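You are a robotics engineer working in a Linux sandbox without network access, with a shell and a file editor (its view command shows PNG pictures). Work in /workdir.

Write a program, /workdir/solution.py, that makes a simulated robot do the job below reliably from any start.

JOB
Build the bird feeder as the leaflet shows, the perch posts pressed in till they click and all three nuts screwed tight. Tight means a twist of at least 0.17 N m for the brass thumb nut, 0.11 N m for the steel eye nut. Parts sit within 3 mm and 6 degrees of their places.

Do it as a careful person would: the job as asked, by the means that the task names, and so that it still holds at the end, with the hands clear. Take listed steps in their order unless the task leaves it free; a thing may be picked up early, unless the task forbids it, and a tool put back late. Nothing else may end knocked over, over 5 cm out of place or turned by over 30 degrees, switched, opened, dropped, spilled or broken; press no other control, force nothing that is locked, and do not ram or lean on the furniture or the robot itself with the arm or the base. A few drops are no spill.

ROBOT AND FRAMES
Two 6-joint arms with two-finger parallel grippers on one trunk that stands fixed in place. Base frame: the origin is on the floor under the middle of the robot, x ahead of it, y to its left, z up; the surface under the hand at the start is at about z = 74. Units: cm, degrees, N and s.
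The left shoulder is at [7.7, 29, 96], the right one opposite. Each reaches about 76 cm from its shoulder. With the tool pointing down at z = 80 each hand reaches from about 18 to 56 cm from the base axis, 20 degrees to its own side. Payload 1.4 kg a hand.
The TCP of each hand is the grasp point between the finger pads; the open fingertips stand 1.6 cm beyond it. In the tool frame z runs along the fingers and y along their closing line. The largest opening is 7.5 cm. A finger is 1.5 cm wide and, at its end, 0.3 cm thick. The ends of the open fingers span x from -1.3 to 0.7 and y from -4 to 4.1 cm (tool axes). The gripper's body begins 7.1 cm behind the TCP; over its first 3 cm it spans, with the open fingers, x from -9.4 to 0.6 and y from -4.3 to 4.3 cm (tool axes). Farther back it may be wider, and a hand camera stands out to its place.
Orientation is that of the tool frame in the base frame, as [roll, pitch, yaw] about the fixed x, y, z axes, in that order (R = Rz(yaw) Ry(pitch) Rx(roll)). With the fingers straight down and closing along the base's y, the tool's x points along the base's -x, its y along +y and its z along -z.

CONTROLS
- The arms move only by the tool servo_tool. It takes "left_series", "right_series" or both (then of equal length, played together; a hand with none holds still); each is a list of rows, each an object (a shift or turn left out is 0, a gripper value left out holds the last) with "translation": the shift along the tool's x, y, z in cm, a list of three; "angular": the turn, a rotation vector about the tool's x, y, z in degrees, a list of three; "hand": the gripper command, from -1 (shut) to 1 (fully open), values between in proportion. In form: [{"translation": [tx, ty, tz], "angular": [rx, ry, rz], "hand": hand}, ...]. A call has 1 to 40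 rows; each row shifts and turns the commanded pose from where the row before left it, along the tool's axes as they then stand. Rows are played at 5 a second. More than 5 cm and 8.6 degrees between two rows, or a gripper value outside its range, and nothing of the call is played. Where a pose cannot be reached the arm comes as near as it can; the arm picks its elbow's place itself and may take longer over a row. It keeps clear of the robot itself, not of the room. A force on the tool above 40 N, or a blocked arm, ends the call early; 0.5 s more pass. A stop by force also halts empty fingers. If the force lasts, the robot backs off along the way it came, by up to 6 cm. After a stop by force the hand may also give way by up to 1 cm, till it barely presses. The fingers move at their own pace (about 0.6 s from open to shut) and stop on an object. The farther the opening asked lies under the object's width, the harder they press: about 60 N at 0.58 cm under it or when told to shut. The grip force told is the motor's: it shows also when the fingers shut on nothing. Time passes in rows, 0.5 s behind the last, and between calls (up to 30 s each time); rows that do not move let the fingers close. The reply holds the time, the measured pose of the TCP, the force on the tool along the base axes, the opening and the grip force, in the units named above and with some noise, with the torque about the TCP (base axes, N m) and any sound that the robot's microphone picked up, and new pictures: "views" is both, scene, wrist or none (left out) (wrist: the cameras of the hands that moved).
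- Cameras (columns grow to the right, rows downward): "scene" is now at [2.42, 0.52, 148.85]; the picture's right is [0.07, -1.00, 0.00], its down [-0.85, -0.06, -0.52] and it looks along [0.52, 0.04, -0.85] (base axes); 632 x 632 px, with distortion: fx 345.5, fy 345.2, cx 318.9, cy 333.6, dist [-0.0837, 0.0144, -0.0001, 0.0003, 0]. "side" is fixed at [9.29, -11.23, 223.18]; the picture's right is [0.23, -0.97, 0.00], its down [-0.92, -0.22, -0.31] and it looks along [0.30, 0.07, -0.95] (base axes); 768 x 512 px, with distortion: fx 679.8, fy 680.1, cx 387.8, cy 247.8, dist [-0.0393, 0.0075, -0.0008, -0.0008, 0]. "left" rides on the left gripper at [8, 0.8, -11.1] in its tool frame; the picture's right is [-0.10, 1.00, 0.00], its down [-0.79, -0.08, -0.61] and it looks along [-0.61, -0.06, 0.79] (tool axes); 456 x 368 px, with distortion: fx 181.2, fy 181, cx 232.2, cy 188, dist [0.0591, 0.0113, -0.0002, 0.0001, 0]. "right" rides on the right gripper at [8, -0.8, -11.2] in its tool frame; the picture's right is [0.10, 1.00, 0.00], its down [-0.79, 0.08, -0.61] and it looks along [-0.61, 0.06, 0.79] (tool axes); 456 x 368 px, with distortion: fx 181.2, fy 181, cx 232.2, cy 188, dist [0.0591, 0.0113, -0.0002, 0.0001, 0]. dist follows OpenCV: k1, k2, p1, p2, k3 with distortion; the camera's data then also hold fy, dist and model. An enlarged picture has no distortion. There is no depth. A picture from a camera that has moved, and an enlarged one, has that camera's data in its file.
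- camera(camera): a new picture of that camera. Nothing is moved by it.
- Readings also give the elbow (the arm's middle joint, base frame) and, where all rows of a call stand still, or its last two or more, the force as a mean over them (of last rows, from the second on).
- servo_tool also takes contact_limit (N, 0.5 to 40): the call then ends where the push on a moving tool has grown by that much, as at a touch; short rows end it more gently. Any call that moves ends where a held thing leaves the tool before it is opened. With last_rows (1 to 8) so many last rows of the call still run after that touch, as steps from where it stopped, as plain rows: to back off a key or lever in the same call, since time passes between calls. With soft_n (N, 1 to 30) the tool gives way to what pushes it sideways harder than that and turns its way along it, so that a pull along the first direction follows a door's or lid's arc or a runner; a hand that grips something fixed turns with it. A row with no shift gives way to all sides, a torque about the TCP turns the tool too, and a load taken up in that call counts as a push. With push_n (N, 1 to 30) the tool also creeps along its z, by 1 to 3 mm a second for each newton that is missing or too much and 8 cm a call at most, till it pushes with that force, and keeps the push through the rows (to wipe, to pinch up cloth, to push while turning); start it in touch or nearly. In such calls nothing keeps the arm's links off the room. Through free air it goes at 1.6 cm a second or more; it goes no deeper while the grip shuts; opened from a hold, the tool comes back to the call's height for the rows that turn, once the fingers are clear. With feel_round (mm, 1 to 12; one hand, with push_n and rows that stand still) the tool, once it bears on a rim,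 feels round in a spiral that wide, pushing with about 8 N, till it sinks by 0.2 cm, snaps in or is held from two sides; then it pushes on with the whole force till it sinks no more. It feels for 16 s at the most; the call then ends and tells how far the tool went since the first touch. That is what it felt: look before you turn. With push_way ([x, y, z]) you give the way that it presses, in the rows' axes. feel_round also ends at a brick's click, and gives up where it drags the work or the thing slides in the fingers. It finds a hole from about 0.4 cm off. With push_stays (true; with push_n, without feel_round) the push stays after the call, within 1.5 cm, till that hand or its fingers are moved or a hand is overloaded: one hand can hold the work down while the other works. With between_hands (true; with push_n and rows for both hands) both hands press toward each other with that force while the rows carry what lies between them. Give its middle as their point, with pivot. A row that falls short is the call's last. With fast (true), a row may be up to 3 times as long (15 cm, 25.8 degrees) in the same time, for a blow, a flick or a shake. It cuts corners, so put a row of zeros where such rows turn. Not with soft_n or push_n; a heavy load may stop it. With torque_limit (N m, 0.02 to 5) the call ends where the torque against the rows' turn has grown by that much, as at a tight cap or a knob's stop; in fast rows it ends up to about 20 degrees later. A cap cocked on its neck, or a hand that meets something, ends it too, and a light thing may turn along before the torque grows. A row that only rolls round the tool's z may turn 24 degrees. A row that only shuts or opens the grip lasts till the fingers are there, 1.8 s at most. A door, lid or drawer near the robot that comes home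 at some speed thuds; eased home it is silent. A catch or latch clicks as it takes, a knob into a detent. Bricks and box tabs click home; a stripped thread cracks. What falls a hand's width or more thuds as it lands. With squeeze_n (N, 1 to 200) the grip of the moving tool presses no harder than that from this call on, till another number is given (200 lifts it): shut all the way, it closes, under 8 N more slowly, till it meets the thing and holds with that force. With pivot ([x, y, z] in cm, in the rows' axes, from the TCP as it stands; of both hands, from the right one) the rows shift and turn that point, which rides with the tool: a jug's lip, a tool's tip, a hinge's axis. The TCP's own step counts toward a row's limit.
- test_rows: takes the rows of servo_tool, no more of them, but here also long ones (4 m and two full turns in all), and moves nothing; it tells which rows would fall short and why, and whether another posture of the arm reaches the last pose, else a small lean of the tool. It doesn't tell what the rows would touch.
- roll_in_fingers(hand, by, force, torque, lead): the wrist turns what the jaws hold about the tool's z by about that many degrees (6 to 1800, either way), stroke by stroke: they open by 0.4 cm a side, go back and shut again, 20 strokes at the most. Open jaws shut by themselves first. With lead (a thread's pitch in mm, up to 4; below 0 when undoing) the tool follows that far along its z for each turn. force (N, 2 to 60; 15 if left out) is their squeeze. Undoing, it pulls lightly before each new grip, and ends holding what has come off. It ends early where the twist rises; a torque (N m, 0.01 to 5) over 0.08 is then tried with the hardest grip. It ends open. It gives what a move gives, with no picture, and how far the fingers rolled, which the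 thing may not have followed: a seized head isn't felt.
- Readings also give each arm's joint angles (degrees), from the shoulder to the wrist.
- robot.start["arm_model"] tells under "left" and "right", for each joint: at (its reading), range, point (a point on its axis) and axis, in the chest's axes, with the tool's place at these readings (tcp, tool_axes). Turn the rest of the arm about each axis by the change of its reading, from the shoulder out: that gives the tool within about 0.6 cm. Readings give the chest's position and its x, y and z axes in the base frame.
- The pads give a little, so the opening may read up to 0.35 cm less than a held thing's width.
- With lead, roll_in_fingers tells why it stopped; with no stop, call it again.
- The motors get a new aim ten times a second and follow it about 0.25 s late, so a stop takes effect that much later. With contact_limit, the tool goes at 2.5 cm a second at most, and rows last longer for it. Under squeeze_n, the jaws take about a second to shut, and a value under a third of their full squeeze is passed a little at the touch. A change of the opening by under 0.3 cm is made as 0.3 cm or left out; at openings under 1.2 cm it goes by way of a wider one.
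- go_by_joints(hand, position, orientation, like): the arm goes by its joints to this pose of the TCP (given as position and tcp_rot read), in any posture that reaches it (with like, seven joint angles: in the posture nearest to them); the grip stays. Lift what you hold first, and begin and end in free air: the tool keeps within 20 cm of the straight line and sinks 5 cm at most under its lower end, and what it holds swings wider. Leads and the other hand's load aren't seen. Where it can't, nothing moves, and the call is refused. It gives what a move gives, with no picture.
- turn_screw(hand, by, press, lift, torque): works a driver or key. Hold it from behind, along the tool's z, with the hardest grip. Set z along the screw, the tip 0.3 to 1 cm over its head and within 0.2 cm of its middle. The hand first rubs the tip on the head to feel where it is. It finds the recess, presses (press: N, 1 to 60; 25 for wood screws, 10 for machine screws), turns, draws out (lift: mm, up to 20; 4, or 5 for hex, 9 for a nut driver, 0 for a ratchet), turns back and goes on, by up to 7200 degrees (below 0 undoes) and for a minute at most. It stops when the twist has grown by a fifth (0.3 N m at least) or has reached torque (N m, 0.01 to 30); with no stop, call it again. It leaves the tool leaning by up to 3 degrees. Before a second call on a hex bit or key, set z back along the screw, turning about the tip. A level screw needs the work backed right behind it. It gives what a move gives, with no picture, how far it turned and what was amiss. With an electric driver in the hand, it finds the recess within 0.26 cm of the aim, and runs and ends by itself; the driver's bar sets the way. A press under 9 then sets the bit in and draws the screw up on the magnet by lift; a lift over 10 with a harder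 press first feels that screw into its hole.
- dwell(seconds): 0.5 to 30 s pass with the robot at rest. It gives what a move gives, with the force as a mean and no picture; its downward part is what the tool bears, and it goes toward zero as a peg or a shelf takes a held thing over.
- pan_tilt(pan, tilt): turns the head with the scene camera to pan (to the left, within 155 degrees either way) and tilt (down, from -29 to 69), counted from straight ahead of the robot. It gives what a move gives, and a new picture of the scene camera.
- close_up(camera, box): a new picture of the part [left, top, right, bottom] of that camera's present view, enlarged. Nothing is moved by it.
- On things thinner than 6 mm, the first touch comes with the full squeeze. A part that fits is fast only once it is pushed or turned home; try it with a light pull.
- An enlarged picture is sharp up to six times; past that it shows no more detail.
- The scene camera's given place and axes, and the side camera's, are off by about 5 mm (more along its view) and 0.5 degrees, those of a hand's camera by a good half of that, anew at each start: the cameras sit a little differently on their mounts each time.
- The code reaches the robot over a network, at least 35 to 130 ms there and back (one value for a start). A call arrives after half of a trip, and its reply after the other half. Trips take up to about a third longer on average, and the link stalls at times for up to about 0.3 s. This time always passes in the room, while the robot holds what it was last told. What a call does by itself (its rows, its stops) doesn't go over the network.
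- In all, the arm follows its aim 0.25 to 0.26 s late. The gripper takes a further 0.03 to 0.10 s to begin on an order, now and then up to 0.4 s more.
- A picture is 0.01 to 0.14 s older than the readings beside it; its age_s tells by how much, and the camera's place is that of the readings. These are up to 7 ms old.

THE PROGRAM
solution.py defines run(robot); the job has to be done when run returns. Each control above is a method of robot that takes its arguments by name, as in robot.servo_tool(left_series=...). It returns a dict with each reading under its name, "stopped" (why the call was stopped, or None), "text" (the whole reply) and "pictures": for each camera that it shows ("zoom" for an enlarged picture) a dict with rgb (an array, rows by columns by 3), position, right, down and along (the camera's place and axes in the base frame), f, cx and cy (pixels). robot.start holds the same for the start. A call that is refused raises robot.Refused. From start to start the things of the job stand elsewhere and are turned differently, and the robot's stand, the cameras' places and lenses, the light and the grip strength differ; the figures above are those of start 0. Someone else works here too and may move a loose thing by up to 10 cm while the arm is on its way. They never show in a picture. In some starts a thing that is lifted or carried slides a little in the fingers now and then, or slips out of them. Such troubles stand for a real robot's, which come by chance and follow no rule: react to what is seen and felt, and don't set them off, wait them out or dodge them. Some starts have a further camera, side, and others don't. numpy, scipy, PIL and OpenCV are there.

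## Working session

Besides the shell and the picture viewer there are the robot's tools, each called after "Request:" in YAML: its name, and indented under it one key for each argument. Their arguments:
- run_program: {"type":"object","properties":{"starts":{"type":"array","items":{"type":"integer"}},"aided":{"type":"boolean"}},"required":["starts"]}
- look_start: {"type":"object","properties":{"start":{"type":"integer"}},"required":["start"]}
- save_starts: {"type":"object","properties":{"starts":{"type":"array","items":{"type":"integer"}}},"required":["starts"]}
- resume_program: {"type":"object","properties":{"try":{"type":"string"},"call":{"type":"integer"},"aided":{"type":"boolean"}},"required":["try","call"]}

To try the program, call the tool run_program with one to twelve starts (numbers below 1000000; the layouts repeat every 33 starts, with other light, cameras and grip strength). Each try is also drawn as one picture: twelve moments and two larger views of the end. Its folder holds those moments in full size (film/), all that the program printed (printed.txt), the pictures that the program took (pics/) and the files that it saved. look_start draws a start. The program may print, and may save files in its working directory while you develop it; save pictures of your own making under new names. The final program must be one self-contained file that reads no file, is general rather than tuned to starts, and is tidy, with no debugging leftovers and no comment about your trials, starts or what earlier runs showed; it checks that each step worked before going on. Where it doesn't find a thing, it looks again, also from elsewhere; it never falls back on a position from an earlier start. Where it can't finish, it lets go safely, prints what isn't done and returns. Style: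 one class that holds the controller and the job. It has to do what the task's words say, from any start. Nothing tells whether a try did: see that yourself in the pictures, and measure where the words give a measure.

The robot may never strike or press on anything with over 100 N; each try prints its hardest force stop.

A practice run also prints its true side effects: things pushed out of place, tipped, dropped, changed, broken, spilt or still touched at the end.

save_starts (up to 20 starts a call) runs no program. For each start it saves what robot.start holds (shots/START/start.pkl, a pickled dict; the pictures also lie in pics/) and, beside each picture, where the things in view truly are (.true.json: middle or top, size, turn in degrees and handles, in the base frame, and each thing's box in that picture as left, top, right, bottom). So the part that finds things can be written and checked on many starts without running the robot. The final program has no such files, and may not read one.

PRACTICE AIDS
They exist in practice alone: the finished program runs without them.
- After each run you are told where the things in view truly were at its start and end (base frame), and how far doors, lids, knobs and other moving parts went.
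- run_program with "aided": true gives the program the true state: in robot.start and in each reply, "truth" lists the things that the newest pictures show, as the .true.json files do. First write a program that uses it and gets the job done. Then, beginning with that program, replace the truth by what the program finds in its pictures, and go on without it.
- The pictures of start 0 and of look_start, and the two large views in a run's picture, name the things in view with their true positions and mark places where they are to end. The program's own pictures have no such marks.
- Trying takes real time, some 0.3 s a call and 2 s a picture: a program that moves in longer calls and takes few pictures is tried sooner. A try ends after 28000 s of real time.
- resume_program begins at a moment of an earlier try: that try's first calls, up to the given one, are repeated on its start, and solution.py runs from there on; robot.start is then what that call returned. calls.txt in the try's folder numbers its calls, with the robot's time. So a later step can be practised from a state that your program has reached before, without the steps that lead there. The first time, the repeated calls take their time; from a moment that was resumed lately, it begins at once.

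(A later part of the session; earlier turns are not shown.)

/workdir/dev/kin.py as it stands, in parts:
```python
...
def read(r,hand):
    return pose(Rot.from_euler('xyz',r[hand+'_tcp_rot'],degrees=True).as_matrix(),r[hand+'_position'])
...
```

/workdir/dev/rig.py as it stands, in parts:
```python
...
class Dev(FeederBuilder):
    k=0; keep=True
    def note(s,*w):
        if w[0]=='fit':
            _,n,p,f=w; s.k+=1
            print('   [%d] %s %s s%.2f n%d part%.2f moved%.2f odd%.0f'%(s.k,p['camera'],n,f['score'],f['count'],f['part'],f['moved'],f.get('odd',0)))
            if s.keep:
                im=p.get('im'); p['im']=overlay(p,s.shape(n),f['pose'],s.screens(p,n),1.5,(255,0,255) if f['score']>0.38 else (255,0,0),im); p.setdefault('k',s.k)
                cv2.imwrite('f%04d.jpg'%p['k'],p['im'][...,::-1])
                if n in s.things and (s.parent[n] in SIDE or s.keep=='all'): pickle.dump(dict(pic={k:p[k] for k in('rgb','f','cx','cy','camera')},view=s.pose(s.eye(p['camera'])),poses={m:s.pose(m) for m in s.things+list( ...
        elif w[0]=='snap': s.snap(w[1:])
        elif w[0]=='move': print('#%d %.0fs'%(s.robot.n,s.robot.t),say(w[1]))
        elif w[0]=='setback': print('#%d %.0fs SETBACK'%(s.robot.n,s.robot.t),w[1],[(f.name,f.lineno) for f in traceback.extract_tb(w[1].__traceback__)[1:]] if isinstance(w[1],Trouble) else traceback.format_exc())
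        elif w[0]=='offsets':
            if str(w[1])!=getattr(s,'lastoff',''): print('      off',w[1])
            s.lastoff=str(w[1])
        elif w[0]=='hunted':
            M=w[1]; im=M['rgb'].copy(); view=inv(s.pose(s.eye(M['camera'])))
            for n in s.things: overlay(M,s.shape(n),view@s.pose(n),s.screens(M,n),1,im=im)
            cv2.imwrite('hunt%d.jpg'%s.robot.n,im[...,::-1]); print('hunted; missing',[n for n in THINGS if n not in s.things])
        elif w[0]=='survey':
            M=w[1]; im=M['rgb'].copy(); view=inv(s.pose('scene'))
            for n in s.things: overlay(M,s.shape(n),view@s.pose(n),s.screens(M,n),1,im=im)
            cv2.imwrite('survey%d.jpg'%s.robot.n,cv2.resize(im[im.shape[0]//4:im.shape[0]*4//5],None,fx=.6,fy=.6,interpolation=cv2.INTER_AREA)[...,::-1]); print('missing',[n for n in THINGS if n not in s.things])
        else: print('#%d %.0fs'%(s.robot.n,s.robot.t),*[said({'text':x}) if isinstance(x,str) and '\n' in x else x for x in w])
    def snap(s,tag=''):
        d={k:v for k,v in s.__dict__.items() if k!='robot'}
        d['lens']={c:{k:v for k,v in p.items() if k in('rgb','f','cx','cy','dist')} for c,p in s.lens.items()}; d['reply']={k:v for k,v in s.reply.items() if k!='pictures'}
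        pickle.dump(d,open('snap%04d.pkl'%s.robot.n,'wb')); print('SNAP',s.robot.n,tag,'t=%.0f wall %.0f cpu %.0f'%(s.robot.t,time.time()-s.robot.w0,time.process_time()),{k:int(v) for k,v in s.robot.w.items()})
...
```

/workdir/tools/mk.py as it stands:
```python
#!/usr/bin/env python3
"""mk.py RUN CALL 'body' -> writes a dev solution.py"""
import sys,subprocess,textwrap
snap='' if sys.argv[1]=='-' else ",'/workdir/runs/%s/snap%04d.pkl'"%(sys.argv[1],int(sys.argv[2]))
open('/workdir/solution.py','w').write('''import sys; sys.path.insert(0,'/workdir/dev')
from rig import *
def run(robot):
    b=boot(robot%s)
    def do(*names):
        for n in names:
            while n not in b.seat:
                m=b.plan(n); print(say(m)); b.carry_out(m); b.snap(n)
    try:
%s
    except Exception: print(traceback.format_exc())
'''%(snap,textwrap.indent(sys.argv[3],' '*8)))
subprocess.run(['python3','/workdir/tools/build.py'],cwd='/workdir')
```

```bash
cd /workdir && python3 - <<'E'
s=open('dev/rig.py').read()
s=s.replace("""isinstance(w[1],Trouble) else traceback.format_exc())
        elif w[0]=='offsets'""","""isinstance(w[1],Trouble) else traceback.format_exc()); s.bad=getattr(s,'bad',0)+1; s.snap('setback'); assert s.bad<s.most and s.setbacks<s.tries,'enough'
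        elif w[0]=='offsets'""")
s=s.replace("k=0; keep=True","k=0; keep=True; most=12; tries=4")
open('dev/rig.py','w').write(s)
E
grep -n "enough" dev/rig.py | cut -c1-80; python3 tools/mk.py - 0 "b.build()"; cat solution.py; cat src/35_search.py
```

```text
29:        elif w[0]=='setback': print('#%d %.0fs SETBACK'%(s.robot.n,s.robot.t)
import sys; sys.path.insert(0,'/workdir/dev')
from rig import *
def run(robot):
    b=boot(robot)
    def do(*names):
        for n in names:
            while n not in b.seat:
                m=b.plan(n); print(say(m)); b.carry_out(m); b.snap(n)
    try:
        b.build()
    except Exception: print(traceback.format_exc())

    # ------------------------------------------------------------ finding things

    def learn_table(self, picture):
        """Notes how the table looks to a camera."""
        on_table = np.zeros(picture['rgb'].shape[:2], np.uint8)
        blot(on_table, picture, apply(inv(self.pose(self.eye(picture['camera']))), box((28, 66), (-48, 48), (TABLE,))), 1)
        seen = tones(picture)[on_table > 0][::7]
        seen = seen[seen[:, 0] > np.percentile(seen[:, 0], 85) - 0.5]
        tone = np.median(seen, 0)
        for _ in range(4):
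            tone = np.median(seen[np.argsort(np.abs(seen - tone)[:, 1:].sum(1))[:len(seen) // 2]], 0)
        self.table_tone[picture['camera']] = tone

    def learn_extent(self, picture):
        """Notes the usable part of the table: what the things span, and what is seen to be bare in front of them."""
        outline = np.vstack([self.footprint(n, self.pose(n)) for n in self.things])
        ahead = np.arange(max(outline[..., 0].min(), 20), 18, -1.0)
        uv = pixels(picture, apply(inv(self.pose('scene')), box(ahead, range(-36, 37, 4), (TABLE,))))
        off = sample(tones(picture), uv.reshape(len(ahead), -1, 2)) - self.table_tone['scene']
        bare = (np.abs(off) < [0.35, 0.1, 0.06]).all(2).mean(1) > 0.8
        edge = ahead[np.argmin(np.r_[bare[:-1], False])] + 2
        front = np.float32([[[edge, -36]], [[edge, 36]]])[:2 * (edge < ahead[0])]
        self.table = cv2.convexHull(np.vstack([outline, front]))

    def unexplained(self, picture, things):
        """A mask of what the robot and some known things do not hide."""
        view = inv(self.pose(self.eye(picture['camera'])))
        mask = np.ones(picture['rgb'].shape[:2], np.uint8)
        blot(mask, picture, apply(view, PLATE), 0, 4)
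        for name in things:
            T = view @ self.pose(name)
            for piece in self.shape(name)['pieces']:
                blot(mask, picture, apply(T, piece), 0, 1 + 0.3 * picture['f'] / max(T[2, 3], 10))
        for h in SIDE:
            F = self.true_links(h)
            bodies = [apply(F[k], corners) for k, corners in ARM_BOXES if h != picture['camera']]
            for s in (1, -1):
                bodies.append(apply(F[6] @ shift(0, s * self.width[h] / 2, 0), FINGER_CORNERS * [1, s, 1]))
            for corners in bodies:
                blot(mask, picture, apply(view, corners), 0, 4)
        return mask > 0

    def search(self, picture, names, any_way_up=False, on_floor=False):
        """Looks in a picture for those of the named things whose place is not known: on the table, or
        else on the feeder's floor."""
        camera, view = picture['camera'], self.pose(self.eye(picture['camera']))
        relative = tones(picture) - self.table_tone[camera]
        striking = standing_out(picture, picture['f'] / (1.2 * (view[2, 3] - TABLE)))
        in_area = np.zeros(relative.shape[:2], np.uint8)
        blot(in_area, picture, apply(inv(view), apply(self.pose('floor'), SHAPES['floor']['corners']) if on_floor else AREA), 1)
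        likes, matches = {}, {}
        for name in [n for n in names if n not in self.things]:
            shape, colour = self.shape(name), self.shape(name)['colour']
            if colour not in likes:
                likes[colour] = likeness(relative, colour) * (striking if colour in ('steel', 'paper') else 1)
            like, free = likes[colour], self.unexplained(picture, [n for n in self.things if n != 'floor' or not on_floor])
            places = [T for T in self.slots(name) if name == 'rack' or
                      sample(like, pixels(picture, apply(inv(view) @ T, shape['edges'][None, :, :3]))).mean() > 0.1]
            if any(self.confirm(name, camera, [T], 0.25, 1.5, 0.4) for T in places) or (kind(name) == 'pane' and not any_way_up):
                continue
            ways = rests(name)[:None if any_way_up or kind(name) == 'post' else 1]
            if on_floor:
                ways = [shift(0, 0, SHAPES['floor']['size'][2]) @ T for T in ways]
            elif kind(name) == 'end' and not any_way_up:
                ways = [shift(0, 0, HOLLOW['rack']) @ T for T in ways]
            keys = []
            for area, window in patches(free & (in_area > 0) & (like > 0.4), 3)[:10]:
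                scale = picture['f'] / apply(inv(view), ground(picture, view, (window[:2] + window[2:]) / 2, TABLE))[2]
                if area > 0.05 * np.prod(np.sort(shape['size'])[1:]) * scale ** 2:
                    key = (kind(name),) + tuple(window)
                    if key not in matches:
                        matches[key] = match_shape(picture, view, shape, ways, window, like, free)
                    keys += [key] if matches[key] and matches[key][0][0] > 0.45 else []
            for key in sorted(keys, key=lambda key: -matches[key][0][0])[:3]:
                poses, best = [], matches[key][0][0]
                for score, T in matches.pop(key):
                    if score > best - 0.15 and all(self.differ(name, T, other) for other in poses):
                        poses.append(T)
                matches[key] = []
                if self.confirm(name, camera, poses[:4], 0.25 + 0.02 * shape['size'].max(), 4, 0.66 - 0.3 * best):
                    break

    def differ(self, name, A, B):
        far, turned = apart(A, B)
        return far > 0.8 or turned > 20

    def slots(self, name):
        """Free places in the rack or holder where a thing may stand."""
        if name == 'rack':
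            return [self.pose(n) @ inv(SLOTS['end'][0]) for n in self.things if kind(n) == 'end']
        stand = STANDS.get(kind(name))
        places = [self.pose(stand) @ T for T in SLOTS[kind(name)]] if stand in self.things else []
        return [T for T in places if not self.taken(name, T)]

    def taken(self, name, T):
        middle = apply(T, self.shape(name)['middle'])
        return any(np.linalg.norm(apply(self.pose(n), self.shape(n)['middle']) - middle) < 1.5 for n in self.things)

    def settle_in_stands(self):
        """Ties what stands in a slot to its rack or holder."""
        for name in self.things:
            stand = STANDS.get(kind(name))
            if stand in self.things and self.parent[name] is None:
                for slot in SLOTS[kind(name)]:
                    T = self.nearest_alike(name, self.pose(stand) @ slot, self.pose(name))
                    far, turned = apart(T, self.pose(name))
                    if far < 1.5 and turned < 10:
                        self.loosen(name, spread((0, 0, 0.3), 1))
                        self.attach(name, stand)
                        self.measure(name, stand, inv(self.pose(stand)) @ T, spread((0.15, 0.15, 0.03), 1.5))

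    def nearest_alike(self, name, T, near):
        """Of the poses in which a thing looks as it does at T, the one nearest to another."""
        R = T[:3, :3].T @ near[:3, :3]
        yaw = heading((R[0, 0] + R[1, 1], R[1, 0] - R[0, 1]))
        span = self.shape(name)['headings']
        return T @ turn(2, yaw if kind(name) in ROUND else span * round(yaw / span))

    def confirm(self, name, camera, poses, place, yaw, needed):
        """Takes a close look at some poses that a thing may have, and enters the best if it fits."""
        shape = self.shape(name)
        picture = self.zoom(camera, apply(poses[0], shape['corners']), 1.5)
        if picture is None:
            return False
        fits = [self.fit(picture, name, T, level_spread(T, shape['middle'], place, yaw)) for T in poses]
        scores = [f['score'] + 0.15 * (f['colour'] - 0.6) - 0.3 * (1 - f['part']) ** 2 for f in fits]
        best = int(np.argmax(scores))
        found = fits[best]
        self.note('confirm', name, np.round(scores, 2), 'needs %.2f colour %.2f part %.2f' % (needed, found['colour'], found['part']))
        if scores[best] < max(needed, 0.38) or found['part'] < 0.25 or found['colour'] < 0.15 or self.taken(name, poses[best]):
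            return False
        self.enter(name, poses[best], level_spread(poses[best], shape['middle'], 2, 15))
        self.things.append(name)
        self.accept(picture, name, found)
        self.settle_in_stands()
        for k, u in enumerate((7.4, -7.4) if name == 'floor' and 'rod 1' not in self.things else ()):
            self.things.append(f'rod {k + 1}')
            self.seated(f'rod {k + 1}', shift(u, 0, 0), spread((0.02, 0.02, 0.03), 0.05))
        return True

    def seated(self, name, place, play):
        self.seat[name] = place
        self.enter(name, place, play, 'floor')

    def survey(self):
        """One sharp picture of the whole work area from the head."""
        tiles = [self.zoom('scene', box(x, y, (TABLE,))) for x in ((16, 46), (46, 88)) for y in ((-58, -20), (-20, 20), (20, 58))]
        return mosaic(self.zoom('scene', np.vstack([AREA, [[92, 0, 102]]])), tiles)

    def forget(self, name):
        self.things.remove(name)
        self.seat.pop(name, None)
        self.fast.discard(name)
        self.enter(name, self.pose(name), spread(1, 1))

    def take_stock(self):
        """Parks the arms, checks from the head that things are where they were, and looks for the others."""
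        for hand in SIDE:
            self.park(hand)
        picture = self.survey()
        for name in [n for n in self.things if kind(n) not in ('rod', 'leaflet') and self.parent[n] not in SIDE]:
            if name in HOLLOW:
                self.follow(name)
            elif self.refit(picture, name) is False and self.inspect('scene', name) is False:
                self.forget(name)
        self.search_thoroughly(picture, THINGS)
        self.note('survey', picture)

    def search_thoroughly(self, picture, names):
        """Searches for things as they are laid out, and for those that were lost also as they may have fallen."""
        self.search(picture, names)
        for on_floor in (False, True):
            lost = [n for n in names if n in self.value and n not in self.things]
            if lost and 'floor' in self.things:
                self.search(picture, lost, True, on_floor)

    def table_points(self):
        """Points just over the bare table, and which of them the head cannot see well."""
        P = box(range(17, 82, 2), range(-54, 55, 2), (TABLE + 0.7,))
        for name in [n for n in self.things if self.parent[n] is None]:
            P = P[gaps_between(P[:, None, :2], self.footprint(name, self.pose(name))[:, 0]) > 0.7]
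        view = inv(self.pose('scene'))
        solids = [moved_solids(view @ self.pose(n), self.shape(n)['solids'], 0.4) for n in self.things if self.parent[n] not in SIDE]
        return P, hidden(apply(view, P), np.concatenate(solids + [moved_solids(view, PLATE_SOLID, 1.0)]))

    def viewpoints(self, points):
        """Postures for a look with a hand's camera, as (hand, joint readings, which of some points it sees)."""
        obstacles, found = self.obstacles(), []
        for hand, s in SIDE.items():
            T = np.array([shift(6, 30 * s, z) @ turn(2, -s * swing) @ shift(out) @ turn(1, 180 - lean) @ turn(2, roll)
                          for z, swing, out, lean, roll in itertools.product(
                              (96, 104), range(-30, 81, 15), (24, 34, 44, 54, 62), (0, 25, 50), (0, 70, -70))])
            T = T[joint_room(self.angles_for(hand, T)) > 5]
            for tool in T[np.minimum(*self.clearances(hand, T, 7.5, obstacles)) > 2.5] if not self.held(hand) else []:
                view = inv(tool @ self.value[hand + ' eye'])
                P = apply(view, points)
                seen = (np.abs(P[:, 0]) < 0.9 * P[:, 2]) & (np.abs(P[:, 1] + 0.25 * P[:, 2]) < 0.55 * P[:, 2])
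                seen &= np.linalg.norm(P, axis=1) < 40
                if seen.any():
                    solids = [moved_solids(view, np.array([o[2] for o in obstacles]), 0.3), moved_solids(view @ tool, gripper_solids(7.5), 0.3)]
                    seen[seen] = ~hidden(P[seen], np.concatenate(solids))
                    found.append((hand, self.angles_for(hand, tool), seen))
        return found

    def hunt(self, names):
        """Looks for one of some things: from the head, then with the hands, first where the head cannot see."""
        self.take_stock()
        points, blind = self.table_points()
        worth, views = np.where(blind, 1, 0.03), []
        for _ in range(14):
            if any(n in self.things for n in names):
                return
            views = views or self.viewpoints(points)
            hand, q, seen = max(views, key=lambda view: worth[view[2]].sum())
            self.park(OTHER[hand])
            self.go(hand, q, 7.5)
            self.look_around(hand)
            best = points[seen & (worth >= 0.5 * worth[seen].max())]
            for side in (best[best[:, 1] <= np.median(best[:, 1])], best[best[:, 1] > np.median(best[:, 1])]):
                picture = self.zoom(hand, side, 4)
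                if picture is not None:
                    self.search_thoroughly(picture, THINGS)
                    self.note('hunted', picture)
            worth[seen] *= 0.01
        raise Trouble(f'no {kind(names[0])} is to be seen')
```

Request:
run_program:
  starts: [0,6,1,10]

```text
start 0: the program ran to its end; ended at 89 s after 121 calls; force stops 0; side effects: none; picture: runs/026_start0/film.png
truly, at the start (base frame, cm): feeder floor middle [53.6, 11.2, 82.5], turned 88.0 degrees; seed wedge middle [36.9, 13.7, 75.8], turned -75.0 degrees; steel seed pan middle [33.6, -0.6, 74.9], turned -66.0 degrees; blue water cup middle [46.2, -30.6, 75.5], turned 170.0 degrees; perch rail middle [38.7, 38.8, 74.5], turned -90.0 degrees; hopper end middle [56.6, -11.3, 80.8], turned -87.0 degrees; clear hopper pane middle [54.3, -22.0, 78.4], turned -87.0 degrees; steel seed pan middle [33.9, -17.5, 74.9], turned -84.0 degrees; blue water cup middle [42.0, -38.8, 75.5], turned -26.0 degrees; perch rail middle [43.1, 40.3, 74.5], turned -90.0 degrees; hopper end middle [57.6, -32.4, 80.8], turned 93.0 degrees; clear hopper pane middle [59.9, -21.7, 78.4], turned -87.0 degrees; green feeder roof middle [69.1, 41.5, 76.7], turned -179.0 degrees; hanger bar middle [33.7, 34.0, 74.8], turned -99.0 degrees; green perch post middle [42.5, -8.4, 76.7], turned -77.0 degrees; green perch post middle [67.5, 3.2, 74.8], turned -71.0 degrees
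truly, at the end (base frame, cm): feeder floor middle [52.0, 10.6, 82.5], turned 88.0 degrees; seed wedge middle [50.4, 22.5, 77.1], turned -131.0 degrees; steel seed pan middle [33.6, -0.6, 74.9], turned -66.0 degrees; blue water cup middle [46.2, -30.6, 75.5], turned 170.0 degrees; perch rail middle [38.7, 38.8, 74.5], turned -90.0 degrees; hopper end middle [56.6, -11.3, 80.8], turned -87.0 degrees; clear hopper pane middle [54.3, -22.0, 78.4], turned -87.0 degrees; steel seed pan middle [33.9, -17.5, 74.9], turned -84.0 degrees; blue water cup middle [42.0, -38.8, 75.5], turned -26.0 degrees; perch rail middle [43.1, 40.3, 74.5], turned -90.0 degrees; hopper end middle [57.6, -32.4, 80.8], turned 93.0 degrees; clear hopper pane middle [59.9, -21.7, 78.4], turned -87.0 degrees; green feeder roof middle [69.1, 41.5, 76.7], turned -179.0 degrees; hanger bar middle [33.7, 34.0, 74.8], turned -99.0 degrees; green perch post middle [42.5, -8.4, 76.7], turned -77.0 degrees; green perch post middle [67.5, 3.2, 74.8], turned -71.0 degrees

start 6: the program ran to its end; ended at 153 s after 182 calls; force stops 1, the hardest at 40 N; side effects: none; picture: runs/026_start6/film.png
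truly, at the start (base frame, cm): feeder floor middle [53.0, 3.0, 82.5], turned -90.0 degrees; seed wedge middle [38.7, 15.2, 75.8], turned -76.0 degrees; steel seed pan middle [37.1, -5.8, 74.9], turned -90.0 degrees; blue water cup middle [37.2, -42.9, 75.5], turned 157.0 degrees; perch rail middle [43.7, 34.8, 74.5], turned 88.0 degrees; hopper end middle [64.8, -18.3, 80.8], turned -88.0 degrees; clear hopper pane middle [62.4, -29.0, 78.4], turned -88.0 degrees; steel seed pan middle [34.5, -23.1, 74.9], turned -92.0 degrees; blue water cup middle [44.4, -31.3, 75.5], turned 157.0 degrees; perch rail middle [54.8, 31.9, 74.5], turned -83.0 degrees; hopper end middle [65.6, -39.5, 80.8], turned 92.0 degrees; clear hopper pane middle [68.0, -28.8, 78.4], turned -88.0 degrees; green feeder roof middle [71.7, 40.8, 76.7], turned -20.0 degrees; hanger bar middle [36.6, 41.5, 74.8], turned 100.0 degrees; green perch post middle [45.1, -16.5, 74.8], turned 32.0 degrees; green perch post middle [56.0, -49.1, 74.8], turned 111.0 degrees
truly, at the end (base frame, cm): feeder floor middle [53.0, 3.0, 82.5], turned -90.0 degrees; seed wedge middle [39.1, 37.6, 76.5], turned 84.0 degrees; steel seed pan middle [37.1, -5.8, 74.9], turned -90.0 degrees; blue water cup middle [37.2, -42.9, 75.5], turned 157.0 degrees; perch rail middle [43.7, 34.8, 74.5], turned 88.0 degrees; hopper end middle [64.8, -18.3, 80.8], turned -88.0 degrees; clear hopper pane middle [62.4, -29.0, 78.4], turned -88.0 degrees; steel seed pan middle [34.5, -23.1, 74.9], turned -92.0 degrees; blue water cup middle [44.4, -31.3, 75.5], turned 157.0 degrees; perch rail middle [54.8, 31.9, 74.5], turned -83.0 degrees; hopper end middle [65.6, -39.5, 80.8], turned 92.0 degrees; clear hopper pane middle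 [68.0, -28.8, 78.4], turned -88.0 degrees; green feeder roof middle [71.7, 40.8, 76.7], turned -20.0 degrees; hanger bar middle [36.6, 41.5, 74.8], turned 100.0 degrees; green perch post middle [45.1, -16.5, 74.8], turned 32.0 degrees; green perch post middle [56.0, -49.1, 74.8], turned 111.0 degrees

start 1: the program ran to its end; ended at 174 s after 101 calls; force stops 0; side effects: none; picture: runs/026_start1/film.png
truly, at the start (base frame, cm): feeder floor middle [37.6, 0.6, 82.5], turned -91.0 degrees; seed wedge middle [17.8, 12.9, 75.8], turned -93.0 degrees; steel seed pan middle [22.5, -10.3, 74.9], turned -100.0 degrees; blue water cup middle [30.8, -48.1, 75.5], turned 59.0 degrees; perch rail middle [29.7, 31.5, 74.5], turned -92.0 degrees; hopper end middle [47.1, -22.7, 80.8], turned -89.0 degrees; clear hopper pane middle [44.4, -33.3, 78.4], turned -89.0 degrees; steel seed pan middle [24.1, -24.0, 74.9], turned -71.0 degrees; blue water cup middle [27.8, -39.6, 75.5], turned 51.0 degrees; perch rail middle [38.3, 34.6, 74.5], turned -98.0 degrees; hopper end middle [47.4, -43.9, 80.8], turned 91.0 degrees; clear hopper pane middle [50.0, -33.3, 78.4], turned -89.0 degrees; green feeder roof middle [60.7, 27.7, 76.7], turned 68.0 degrees; hanger bar middle [24.1, 23.0, 74.8], turned -96.0 degrees; green perch post middle [56.0, -6.4, 74.8], turned 33.0 degrees; green perch post middle [19.1, -47.4, 74.8], turned 57.0 degrees
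truly, at the end (base frame, cm): feeder floor middle [37.6, 0.6, 82.5], turned -91.0 degrees; seed wedge middle [17.8, 12.9, 75.8], turned -93.0 degrees; steel seed pan middle [22.5, -10.3, 74.9], turned -100.0 degrees; blue water cup middle [30.8, -48.1, 75.5], turned 59.0 degrees; perch rail middle [29.7, 31.5, 74.5], turned -92.0 degrees; hopper end middle [47.1, -22.7, 80.8], turned -89.0 degrees; clear hopper pane middle [44.4, -33.3, 78.4], turned -89.0 degrees; steel seed pan middle [24.1, -24.0, 74.9], turned -71.0 degrees; blue water cup middle [27.8, -39.6, 75.5], turned 51.0 degrees; perch rail middle [38.3, 34.6, 74.5], turned -98.0 degrees; hopper end middle [47.4, -43.9, 80.8], turned 91.0 degrees; clear hopper pane middle [50.0, -33.3, 78.4], turned -89.0 degrees; green feeder roof middle [60.7, 27.7, 76.7], turned 68.0 degrees; hanger bar middle [24.1, 23.0, 74.8], turned -96.0 degrees; green perch post middle [56.0, -6.4, 74.8], turned 33.0 degrees; green perch post middle [19.1, -47.4, 74.8], turned 57.0 degrees

start 10: the program ran to its end; ended at 1631 s after 1939 calls; force stops 0; side effects: none; picture: runs/026_start10/film.png
truly, at the start (base frame, cm): feeder floor middle [42.4, 1.5, 82.5], turned -94.0 degrees; seed wedge middle [25.8, 10.8, 75.8], turned 83.0 degrees; steel seed pan middle [23.5, -3.4, 74.9], turned -100.0 degrees; blue water cup middle [37.9, -51.8, 75.5], turned 124.0 degrees; perch rail middle [30.2, 39.1, 74.5], turned -89.0 degrees; hopper end middle [47.6, -17.9, 80.8], turned -93.0 degrees; clear hopper pane middle [44.2, -28.3, 78.4], turned -93.0 degrees; steel seed pan middle [27.2, -19.1, 74.9], turned -82.0 degrees; blue water cup middle [28.6, -33.0, 75.5], turned -75.0 degrees; perch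 rail middle [34.0, 35.3, 74.5], turned -89.0 degrees; hopper end middle [46.3, -39.1, 80.8], turned 87.0 degrees; clear hopper pane middle [49.7, -28.7, 78.4], turned -93.0 degrees; green feeder roof middle [49.6, 40.3, 76.7], turned 160.0 degrees; hanger bar middle [24.0, 34.8, 74.8], turned -97.0 degrees; green perch post middle [36.4, -36.3, 74.8], turned 90.0 degrees; green perch post middle [20.1, -34.7, 74.8], turned -177.0 degrees
truly, at the end (base frame, cm): feeder floor middle [38.6, 4.2, 82.5], turned -82.0 degrees; seed wedge middle [38.6, 4.2, 76.8], turned 98.0 degrees; steel seed pan middle [43.4, 4.7, 75.9], turned -82.0 degrees; blue water cup middle [37.2, 15.9, 76.5], turned 133.0 degrees; perch rail middle [30.6, 3.1, 78.3], turned 98.0 degrees; hopper end middle [37.6, 11.5, 81.2], turned -82.0 degrees; clear hopper pane middle [51.6, 5.2, 77.1], turned -172.0 degrees; steel seed pan middle [33.8, 3.4, 75.9], turned -82.0 degrees; blue water cup middle [40.2, -7.6, 76.5], turned 39.0 degrees; perch rail middle [46.8, 5.2, 78.3], turned 98.0 degrees; hopper end middle [39.7, -3.2, 81.2], turned 97.0 degrees; clear hopper pane middle [35.3, 3.7, 81.8], turned -82.0 degrees; green feeder roof middle [49.6, 40.3, 76.7], turned 160.0 degrees; hanger bar middle [24.0, 34.8, 74.8], turned -97.0 degrees; green perch post middle [48.1, -4.7, 77.1], turned -130.0 degrees; green perch post middle [45.5, 15.1, 77.1], turned 46.0 degrees
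```

```bash
cd /workdir; for s in 0 6 1; do echo "== $s"; grep -E "SETBACK|MOVE|SNAP|Stopped|Not done|drag|Error|missing" runs/026_start$s/out.txt | cut -c1-260; done
```

```text
== 0
missing []
SNAP 43 ('learn_hands', ()) t=34 wall 82 cpu 9 {'servo_tool': 21, 'pan_tilt': 2, 'close_up': 48}
#44 34s drag floor [-2. -1.  0.] ('floor', 'left', np.float64(3.074115930035543))
#56 48s dragged [52.03 10.43 74.01] -92.10258561494857 [2.6, 0.7, 2.4]
SNAP 60 ('pull_floor', (51,)) t=52 wall 117 cpu 10 {'servo_tool': 45, 'pan_tilt': 2, 'close_up': 59}
#60 52s MOVE wedge left fit cost 2.7 w3.9 tilt 11 slant 0 to [52.03 10.44 75.16] grasp at [-1.97  0.    2.62]
#74 64s SETBACK stopped in row 5 (left hand): the held thing left the tool; the commanded pose is now the measured one [('install', 2485), ('carry_out', 2019), ('fit_in', 2138), ('bring_over', 2075), ('hover', 1865), ('travel', 1856), ('go', 1835), ('insist', 
SNAP 74 setback t=64 wall 140 cpu 11 {'servo_tool': 59, 'pan_tilt': 2, 'close_up': 67}
missing []
#94 73s SETBACK wedge is out of reach [('install', 2483), ('make_way', 2413)]
SNAP 94 setback t=73 wall 181 cpu 17 {'servo_tool': 68, 'pan_tilt': 2, 'close_up': 92, 'go_by_joints': 0}
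missing []
#103 73s SETBACK wedge is out of reach [('install', 2483), ('make_way', 2413)]
SNAP 103 setback t=73 wall 196 cpu 20 {'servo_tool': 68, 'pan_tilt': 2, 'close_up': 104, 'go_by_joints': 0}
missing []
#112 73s SETBACK wedge is out of reach [('install', 2483), ('make_way', 2413)]
SNAP 112 setback t=73 wall 212 cpu 24 {'servo_tool': 68, 'pan_tilt': 2, 'close_up': 117, 'go_by_joints': 0}
missing []
#121 73s SETBACK wedge is out of reach [('install', 2483), ('make_way', 2413)]
SNAP 121 setback t=73 wall 226 cpu 27 {'servo_tool': 68, 'pan_tilt': 2, 'close_up': 128, 'go_by_joints': 0}
    elif w[0]=='setback': print('#%d %.0fs SETBACK'%(s.robot.n,s.robot.t),w[1],[(f.name,f.lineno) for f in traceback.extract_tb(w[1].__traceback__)[1:]] if isinstance(w[1],Trouble) else traceback.format_exc()); s.bad=getattr(s,'bad',0)+1; s.snap('setback'); as
AssertionError: enough
== 6
missing []
SNAP 43 ('learn_hands', ()) t=37 wall 85 cpu 10 {'servo_tool': 22, 'pan_tilt': 2, 'close_up': 50}
SNAP 44 ('pull_floor', (51,)) t=37 wall 87 cpu 10 {'servo_tool': 22, 'pan_tilt': 2, 'close_up': 52}
#44 37s MOVE wedge left table cost 9.9 w3.9 tilt 0 slant 0 to [37. 22. 74.] grasp at [-0.1   0.    1.85]
#64 63s MOVE wedge left table cost 9.9 w3.9 tilt 0 slant 0 to [37. 31. 74.] grasp at [-0.1   0.    1.85]
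#87 82s MOVE wedge left table cost 9.6 w3.9 tilt 0 slant 0 to [37. 20. 74.] grasp at [-0.1   0.    1.85]
#110 104s MOVE wedge left table cost 9.9 w3.9 tilt 0 slant 0 to [38. 38. 74.] grasp at [-0.1   0.    1.85]
#134 128s SETBACK wedge is not where it was [('install', 2485), ('carry_out', 2019), ('put_down', 2012), ('make_sure', 1904)]
SNAP 134 setback t=128 wall 242 cpu 16 {'servo_tool': 129, 'pan_tilt': 2, 'close_up': 93}
missing []
#155 134s SETBACK wedge is out of reach [('install', 2483), ('make_way', 2413)]
SNAP 155 setback t=134 wall 275 cpu 23 {'servo_tool': 132, 'pan_tilt': 2, 'close_up': 116, 'go_by_joints': 0}
missing []
#164 134s SETBACK wedge is out of reach [('install', 2483), ('make_way', 2413)]
SNAP 164 setback t=134 wall 287 cpu 27 {'servo_tool': 132, 'pan_tilt': 2, 'close_up': 125, 'go_by_joints': 0}
missing []
#173 134s SETBACK wedge is out of reach [('install', 2483), ('make_way', 2413)]
SNAP 173 setback t=134 wall 303 cpu 30 {'servo_tool': 132, 'pan_tilt': 2, 'close_up': 136, 'go_by_joints': 0}
missing []
#182 134s SETBACK wedge is out of reach [('install', 2483), ('make_way', 2413)]
SNAP 182 setback t=134 wall 319 cpu 33 {'servo_tool': 132, 'pan_tilt': 2, 'close_up': 149, 'go_by_joints': 0}
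    elif w[0]=='setback': print('#%d %.0fs SETBACK'%(s.robot.n,s.robot.t),w[1],[(f.name,f.lineno) for f in traceback.extract_tb(w[1].__traceback__)[1:]] if isinstance(w[1],Trouble) else traceback.format_exc()); s.bad=getattr(s,'bad',0)+1; s.snap('setback'); as
AssertionError: enough
== 1
missing ['wedge']
SNAP 45 ('learn_hands', ()) t=33 wall 84 cpu 10 {'servo_tool': 20, 'pan_tilt': 2, 'close_up': 51}
SNAP 46 ('pull_floor', (51,)) t=33 wall 87 cpu 10 {'servo_tool': 20, 'pan_tilt': 2, 'close_up': 54}
missing ['wedge']
hunted; missing ['wedge']
hunted; missing []
#63 43s SETBACK wedge is out of reach [('install', 2483), ('make_way', 2413)]
SNAP 63 setback t=43 wall 174 cpu 63 {'servo_tool': 26, 'pan_tilt': 2, 'close_up': 82}
missing []
#74 80s SETBACK wedge is out of reach [('install', 2483), ('make_way', 2413)]
SNAP 74 setback t=80 wall 267 cpu 117 {'servo_tool': 54, 'pan_tilt': 2, 'close_up': 93}
missing []
#83 80s SETBACK wedge is out of reach [('install', 2483), ('make_way', 2413)]
SNAP 83 setback t=80 wall 343 cpu 168 {'servo_tool': 54, 'pan_tilt': 2, 'close_up': 117}
missing []
#92 80s SETBACK wedge is out of reach [('install', 2483), ('make_way', 2413)]
SNAP 92 setback t=80 wall 420 cpu 219 {'servo_tool': 54, 'pan_tilt': 2, 'close_up': 142}
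missing []
#101 80s SETBACK wedge is out of reach [('install', 2483), ('make_way', 2413)]
SNAP 101 setback t=80 wall 499 cpu 272 {'servo_tool': 54, 'pan_tilt': 2, 'close_up': 170}
    elif w[0]=='setback': print('#%d %.0fs SETBACK'%(s.robot.n,s.robot.t),w[1],[(f.name,f.lineno) for f in traceback.extract_tb(w[1].__traceback__)[1:]] if isinstance(w[1],Trouble) else traceback.format_exc()); s.bad=getattr(s,'bad',0)+1; s.snap('setback'); as
AssertionError: enough
```

```bash
cd /workdir && for s in 10; do echo "== $s"; grep -E "SETBACK|MOVE|SNAP|Stopped|Not done|drag|Error|missing" runs/026_start$s/out.txt | cut -c1-230; done
```

```text
== 10
missing ['thumb 2']
SNAP 44 ('learn_hands', ()) t=34 wall 82 cpu 9 {'servo_tool': 21, 'pan_tilt': 3, 'close_up': 48}
SNAP 45 ('pull_floor', (51,)) t=34 wall 84 cpu 10 {'servo_tool': 21, 'pan_tilt': 3, 'close_up': 50}
#45 34s MOVE wedge left fit cost 2.3 w3.9 tilt 6 slant 0 to [41.95  0.89 75.19] grasp at [-3.6  0.   2.6]
SNAP 90 ('install', ('wedge',)) t=72 wall 169 cpu 13 {'servo_tool': 75, 'pan_tilt': 3, 'close_up': 78}
#90 72s MOVE pan 1 right fit cost 2.9 w4.0 tilt 10 slant 0 to [46.82  0.55 74.98] grasp at [ 2.32 -0.    2.66]
SNAP 124 ('install', ('pan',)) t=120 wall 236 cpu 17 {'servo_tool': 119, 'pan_tilt': 3, 'close_up': 96}
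#124 120s MOVE pan 2 left fit cost 1.9 w4.0 tilt 10 slant 0 to [37.09  1.15 75.06] grasp at [ 3.82 -0.    2.66]
SNAP 177 ('install', ('pan',)) t=165 wall 299 cpu 20 {'servo_tool': 158, 'pan_tilt': 3, 'close_up': 117}
SNAP 178 ('pull_floor', (40,)) t=165 wall 300 cpu 20 {'servo_tool': 158, 'pan_tilt': 3, 'close_up': 118}
#178 165s MOVE post 3 right table cost 3.9 w4.0 tilt 15 slant 0 to [26.   -2.02 74.8 ] grasp at [0.16 1.13 2.03]
#200 196s MOVE post 3 left fit cost 1.9 w1.6 tilt 45 slant 0 to [34.57 11.39 75.08] grasp at [0.   0.88 2.7 ]
SNAP 311 ('install', ('post',)) t=289 wall 483 cpu 28 {'servo_tool': 285, 'pan_tilt': 3, 'close_up': 165}
SNAP 327 ('fasten', ('post 3',)) t=304 wall 504 cpu 29 {'servo_tool': 302, 'pan_tilt': 3, 'close_up': 169}
#327 304s MOVE post 4 right table cost 3.4 w1.6 tilt 20 slant 0 to [27.    2.02 74.8 ] grasp at [0.   1.14 2.16]
#334 318s SETBACK post 4 is not where it was [('install', 2485), ('carry_out', 2015), ('pick', 1946), ('close_on', 1923), ('make_sure', 1904)]
SNAP 334 setback t=318 wall 525 cpu 31 {'servo_tool': 317, 'pan_tilt': 3, 'close_up': 173}
missing ['thumb 2']
#347 324s MOVE post 4 right table cost 3.9 w1.6 tilt 20 slant 0 to [27.    2.02 74.8 ] grasp at [0.   1.14 1.81]
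#368 354s MOVE post 4 left fit cost 2.2 w1.6 tilt 40 slant 0 to [50.95 10.3  74.94] grasp at [0.   0.83 2.78]
SNAP 398 ('install', ('post',)) t=388 wall 645 cpu 40 {'servo_tool': 388, 'pan_tilt': 3, 'close_up': 213}
SNAP 416 ('fasten', ('post 4',)) t=405 wall 666 cpu 40 {'servo_tool': 405, 'pan_tilt': 3, 'close_up': 217}
#416 405s MOVE post 1 right fit cost 4.7 w1.6 tilt 45 slant 15 to [33.23 -8.5  75.11] grasp at [0.   1.06 2.81]
SNAP 446 ('install', ('post',)) t=437 wall 717 cpu 43 {'servo_tool': 437, 'pan_tilt': 3, 'close_up': 233}
SNAP 463 ('fasten', ('post 1',)) t=465 wall 755 cpu 44 {'servo_tool': 470, 'pan_tilt': 3, 'close_up': 236}
#463 465s MOVE post 2 right table cost 6.9 w1.6 tilt 5 slant 0 to [ 24.31 -12.1   74.8 ] grasp at [0.   1.05 2.09]
#485 500s MOVE post 2 right fit cost 6.0 w1.6 tilt 50 slant 0 to [49.57 -9.63 74.99] grasp at [0.   1.09 2.43]
SNAP 514 ('install', ('post',)) t=523 wall 835 cpu 51 {'servo_tool': 524, 'pan_tilt': 3, 'close_up': 257}
SNAP 529 ('fasten', ('post 2',)) t=538 wall 854 cpu 52 {'servo_tool': 539, 'pan_tilt': 3, 'close_up': 260}
#529 538s MOVE rail 2 left fit cost 1.5 w1.8 tilt 0 slant 0 to [33.9   1.46 77.86] grasp at [-0.1   0.    1.85]
#672 640s SETBACK rail 2 does not go in [('install', 2485), ('carry_out', 2019), ('fit_in', 2140), ('lead_in', 2110)]
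SNAP 672 setback t=640 wall 1058 cpu 62 {'servo_tool': 659, 'pan_tilt': 3, 'close_up': 334}
missing ['thumb 2']
SNAP 753 ('install', ('rail',)) t=698 wall 1248 cpu 71 {'servo_tool': 767, 'pan_tilt': 3, 'close_up': 408}
#753 698s MOVE rail 1 left fit cost 1.9 w1.8 tilt 15 slant 0 to [49.66  1.   77.74] grasp at [-0.08  0.    1.87]
SNAP 800 ('install', ('rail',)) t=736 wall 1320 cpu 75 {'servo_tool': 809, 'pan_tilt': 3, 'close_up': 435}
#800 736s MOVE cup 2 right fit cost 1.4 w4.8 tilt 15 slant 0 to [ 40.55 -10.12  75.05] grasp at [-0.01 -0.03  2.86]
SNAP 830 ('install', ('cup',)) t=769 wall 1368 cpu 78 {'servo_tool': 839, 'pan_tilt': 3, 'close_up': 449}
#830 769s MOVE cup 1 right table cost 0.3 w4.8 tilt 0 slant 0 to [26. 13. 74.] grasp at [0.   0.1  2.55]
#851 797s MOVE cup 1 left fit cost 0.2 w4.8 tilt 0 slant 0 to [42.34 13.4  75.01] grasp at [-0.05 -0.09  2.55]
SNAP 883 ('install', ('cup',)) t=835 wall 1470 cpu 84 {'servo_tool': 912, 'pan_tilt': 3, 'close_up': 472}
SNAP 883 ('fetch_from_behind', ()) t=835 wall 1470 cpu 85 {'servo_tool': 912, 'pan_tilt': 3, 'close_up': 472}
#883 835s MOVE end 1 right fit cost 1.6 w1.8 tilt 20 slant 0 to [40.81 -5.62 75.04] grasp at [ 0.    2.76 10.15]
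SNAP 930 ('install', ('end',)) t=876 wall 1548 cpu 89 {'servo_tool': 960, 'pan_tilt': 3, 'close_up': 498}
#930 876s MOVE end 2 right fit cost 4.4 w1.8 tilt 45 slant 0 to [41.96  9.15 75.02] grasp at [-0.   -2.81 10.07]
#1052 986s SETBACK end 2 does not go in [('install', 2485), ('carry_out', 2019), ('fit_in', 2140), ('lead_in', 2110)]
SNAP 1052 setback t=986 wall 1776 cpu 97 {'servo_tool': 1129, 'pan_tilt': 3, 'close_up': 550}
missing ['thumb 2']
SNAP 1106 ('install', ('end',)) t=1032 wall 1884 cpu 103 {'servo_tool': 1193, 'pan_tilt': 3, 'close_up': 588}
#1106 1032s MOVE pane 2 right fit cost 0.4 w0.3 tilt 15 slant 0 to [37.61  1.34 78.06] grasp at [-0.15  0.    6.97]
#1266 1140s SETBACK pane 2 does not go in [('install', 2485), ('carry_out', 2019), ('fit_in', 2140), ('lead_in', 2110)]
SNAP 1266 setback t=1140 wall 2195 cpu 118 {'servo_tool': 1377, 'pan_tilt': 3, 'close_up': 702}
missing ['thumb 2']
#1332 1194s SETBACK pane 2 does not sit in its place [('install', 2475), ('fit_in', 2144), ('check_seat', 2164)]
SNAP 1332 setback t=1194 wall 2317 cpu 126 {'servo_tool': 1440, 'pan_tilt': 3, 'close_up': 752}
missing ['thumb 2']
#1342 1194s MOVE pane 2 left fit cost 0.5 w0.3 tilt 15 slant 0 to [37.64  1.34 78.07] grasp at [ 0.15 -0.    6.97]
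#1391 1238s SETBACK pane 2 does not sit in its place [('install', 2485), ('carry_out', 2019), ('fit_in', 2144), ('check_seat', 2164)]
SNAP 1391 setback t=1238 wall 2446 cpu 134 {'servo_tool': 1510, 'pan_tilt': 3, 'close_up': 804}
missing ['thumb 2']
#1401 1238s MOVE pane 2 left fit cost 0.7 w0.3 tilt 15 slant 0 to [37.64  1.34 78.07] grasp at [ 0.15 -0.    6.97]
SNAP 1453 ('install', ('pane',)) t=1284 wall 2565 cpu 142 {'servo_tool': 1570, 'pan_tilt': 3, 'close_up': 855}
#1453 1284s MOVE pane 1 right fit cost 1.4 w0.3 tilt 20 slant 0 to [44.42  1.17 78.02] grasp at [-2.66  0.    6.95]
#1626 1404s SETBACK pane 1 does not go in [('install', 2485), ('carry_out', 2019), ('fit_in', 2140), ('lead_in', 2110)]
SNAP 1626 setback t=1404 wall 2920 cpu 156 {'servo_tool': 1799, 'pan_tilt': 3, 'close_up': 968}
missing ['thumb 2']
#1784 1511s SETBACK pane 1 does not go in [('install', 2475), ('fit_in', 2140), ('lead_in', 2110)]
SNAP 1784 setback t=1511 wall 3184 cpu 172 {'servo_tool': 1939, 'pan_tilt': 3, 'close_up': 1077}
missing ['thumb 2']
#1884 1583s SETBACK pane 1 jams [('install', 2475), ('fit_in', 2141), ('lower', 2128)]
SNAP 1884 setback t=1583 wall 3385 cpu 185 {'servo_tool': 2044, 'pan_tilt': 3, 'close_up': 1161}
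missing ['thumb 2']
#1929 1627s SETBACK pane 1 does not sit in its place [('install', 2475), ('fit_in', 2144), ('check_seat', 2164)]
SNAP 1929 setback t=1627 wall 3496 cpu 193 {'servo_tool': 2101, 'pan_tilt': 3, 'close_up': 1207}
missing ['thumb 2']
#1939 1627s SETBACK pane 1 is out of reach [('install', 2483), ('make_way', 2413)]
SNAP 1939 setback t=1627 wall 3510 cpu 197 {'servo_tool': 2101, 'pan_tilt': 3, 'close_up': 1218}
    elif w[0]=='setback': print('#%d %.0fs SETBACK'%(s.robot.n,s.robot.t),w[1],[(f.name,f.lineno) for f in traceback.extract_tb(w[1].__traceback__)[1:]] if isinstance(w[1],Trouble) else traceback.format_exc()); s.bad=getattr(s,'ba
AssertionError: enough
```

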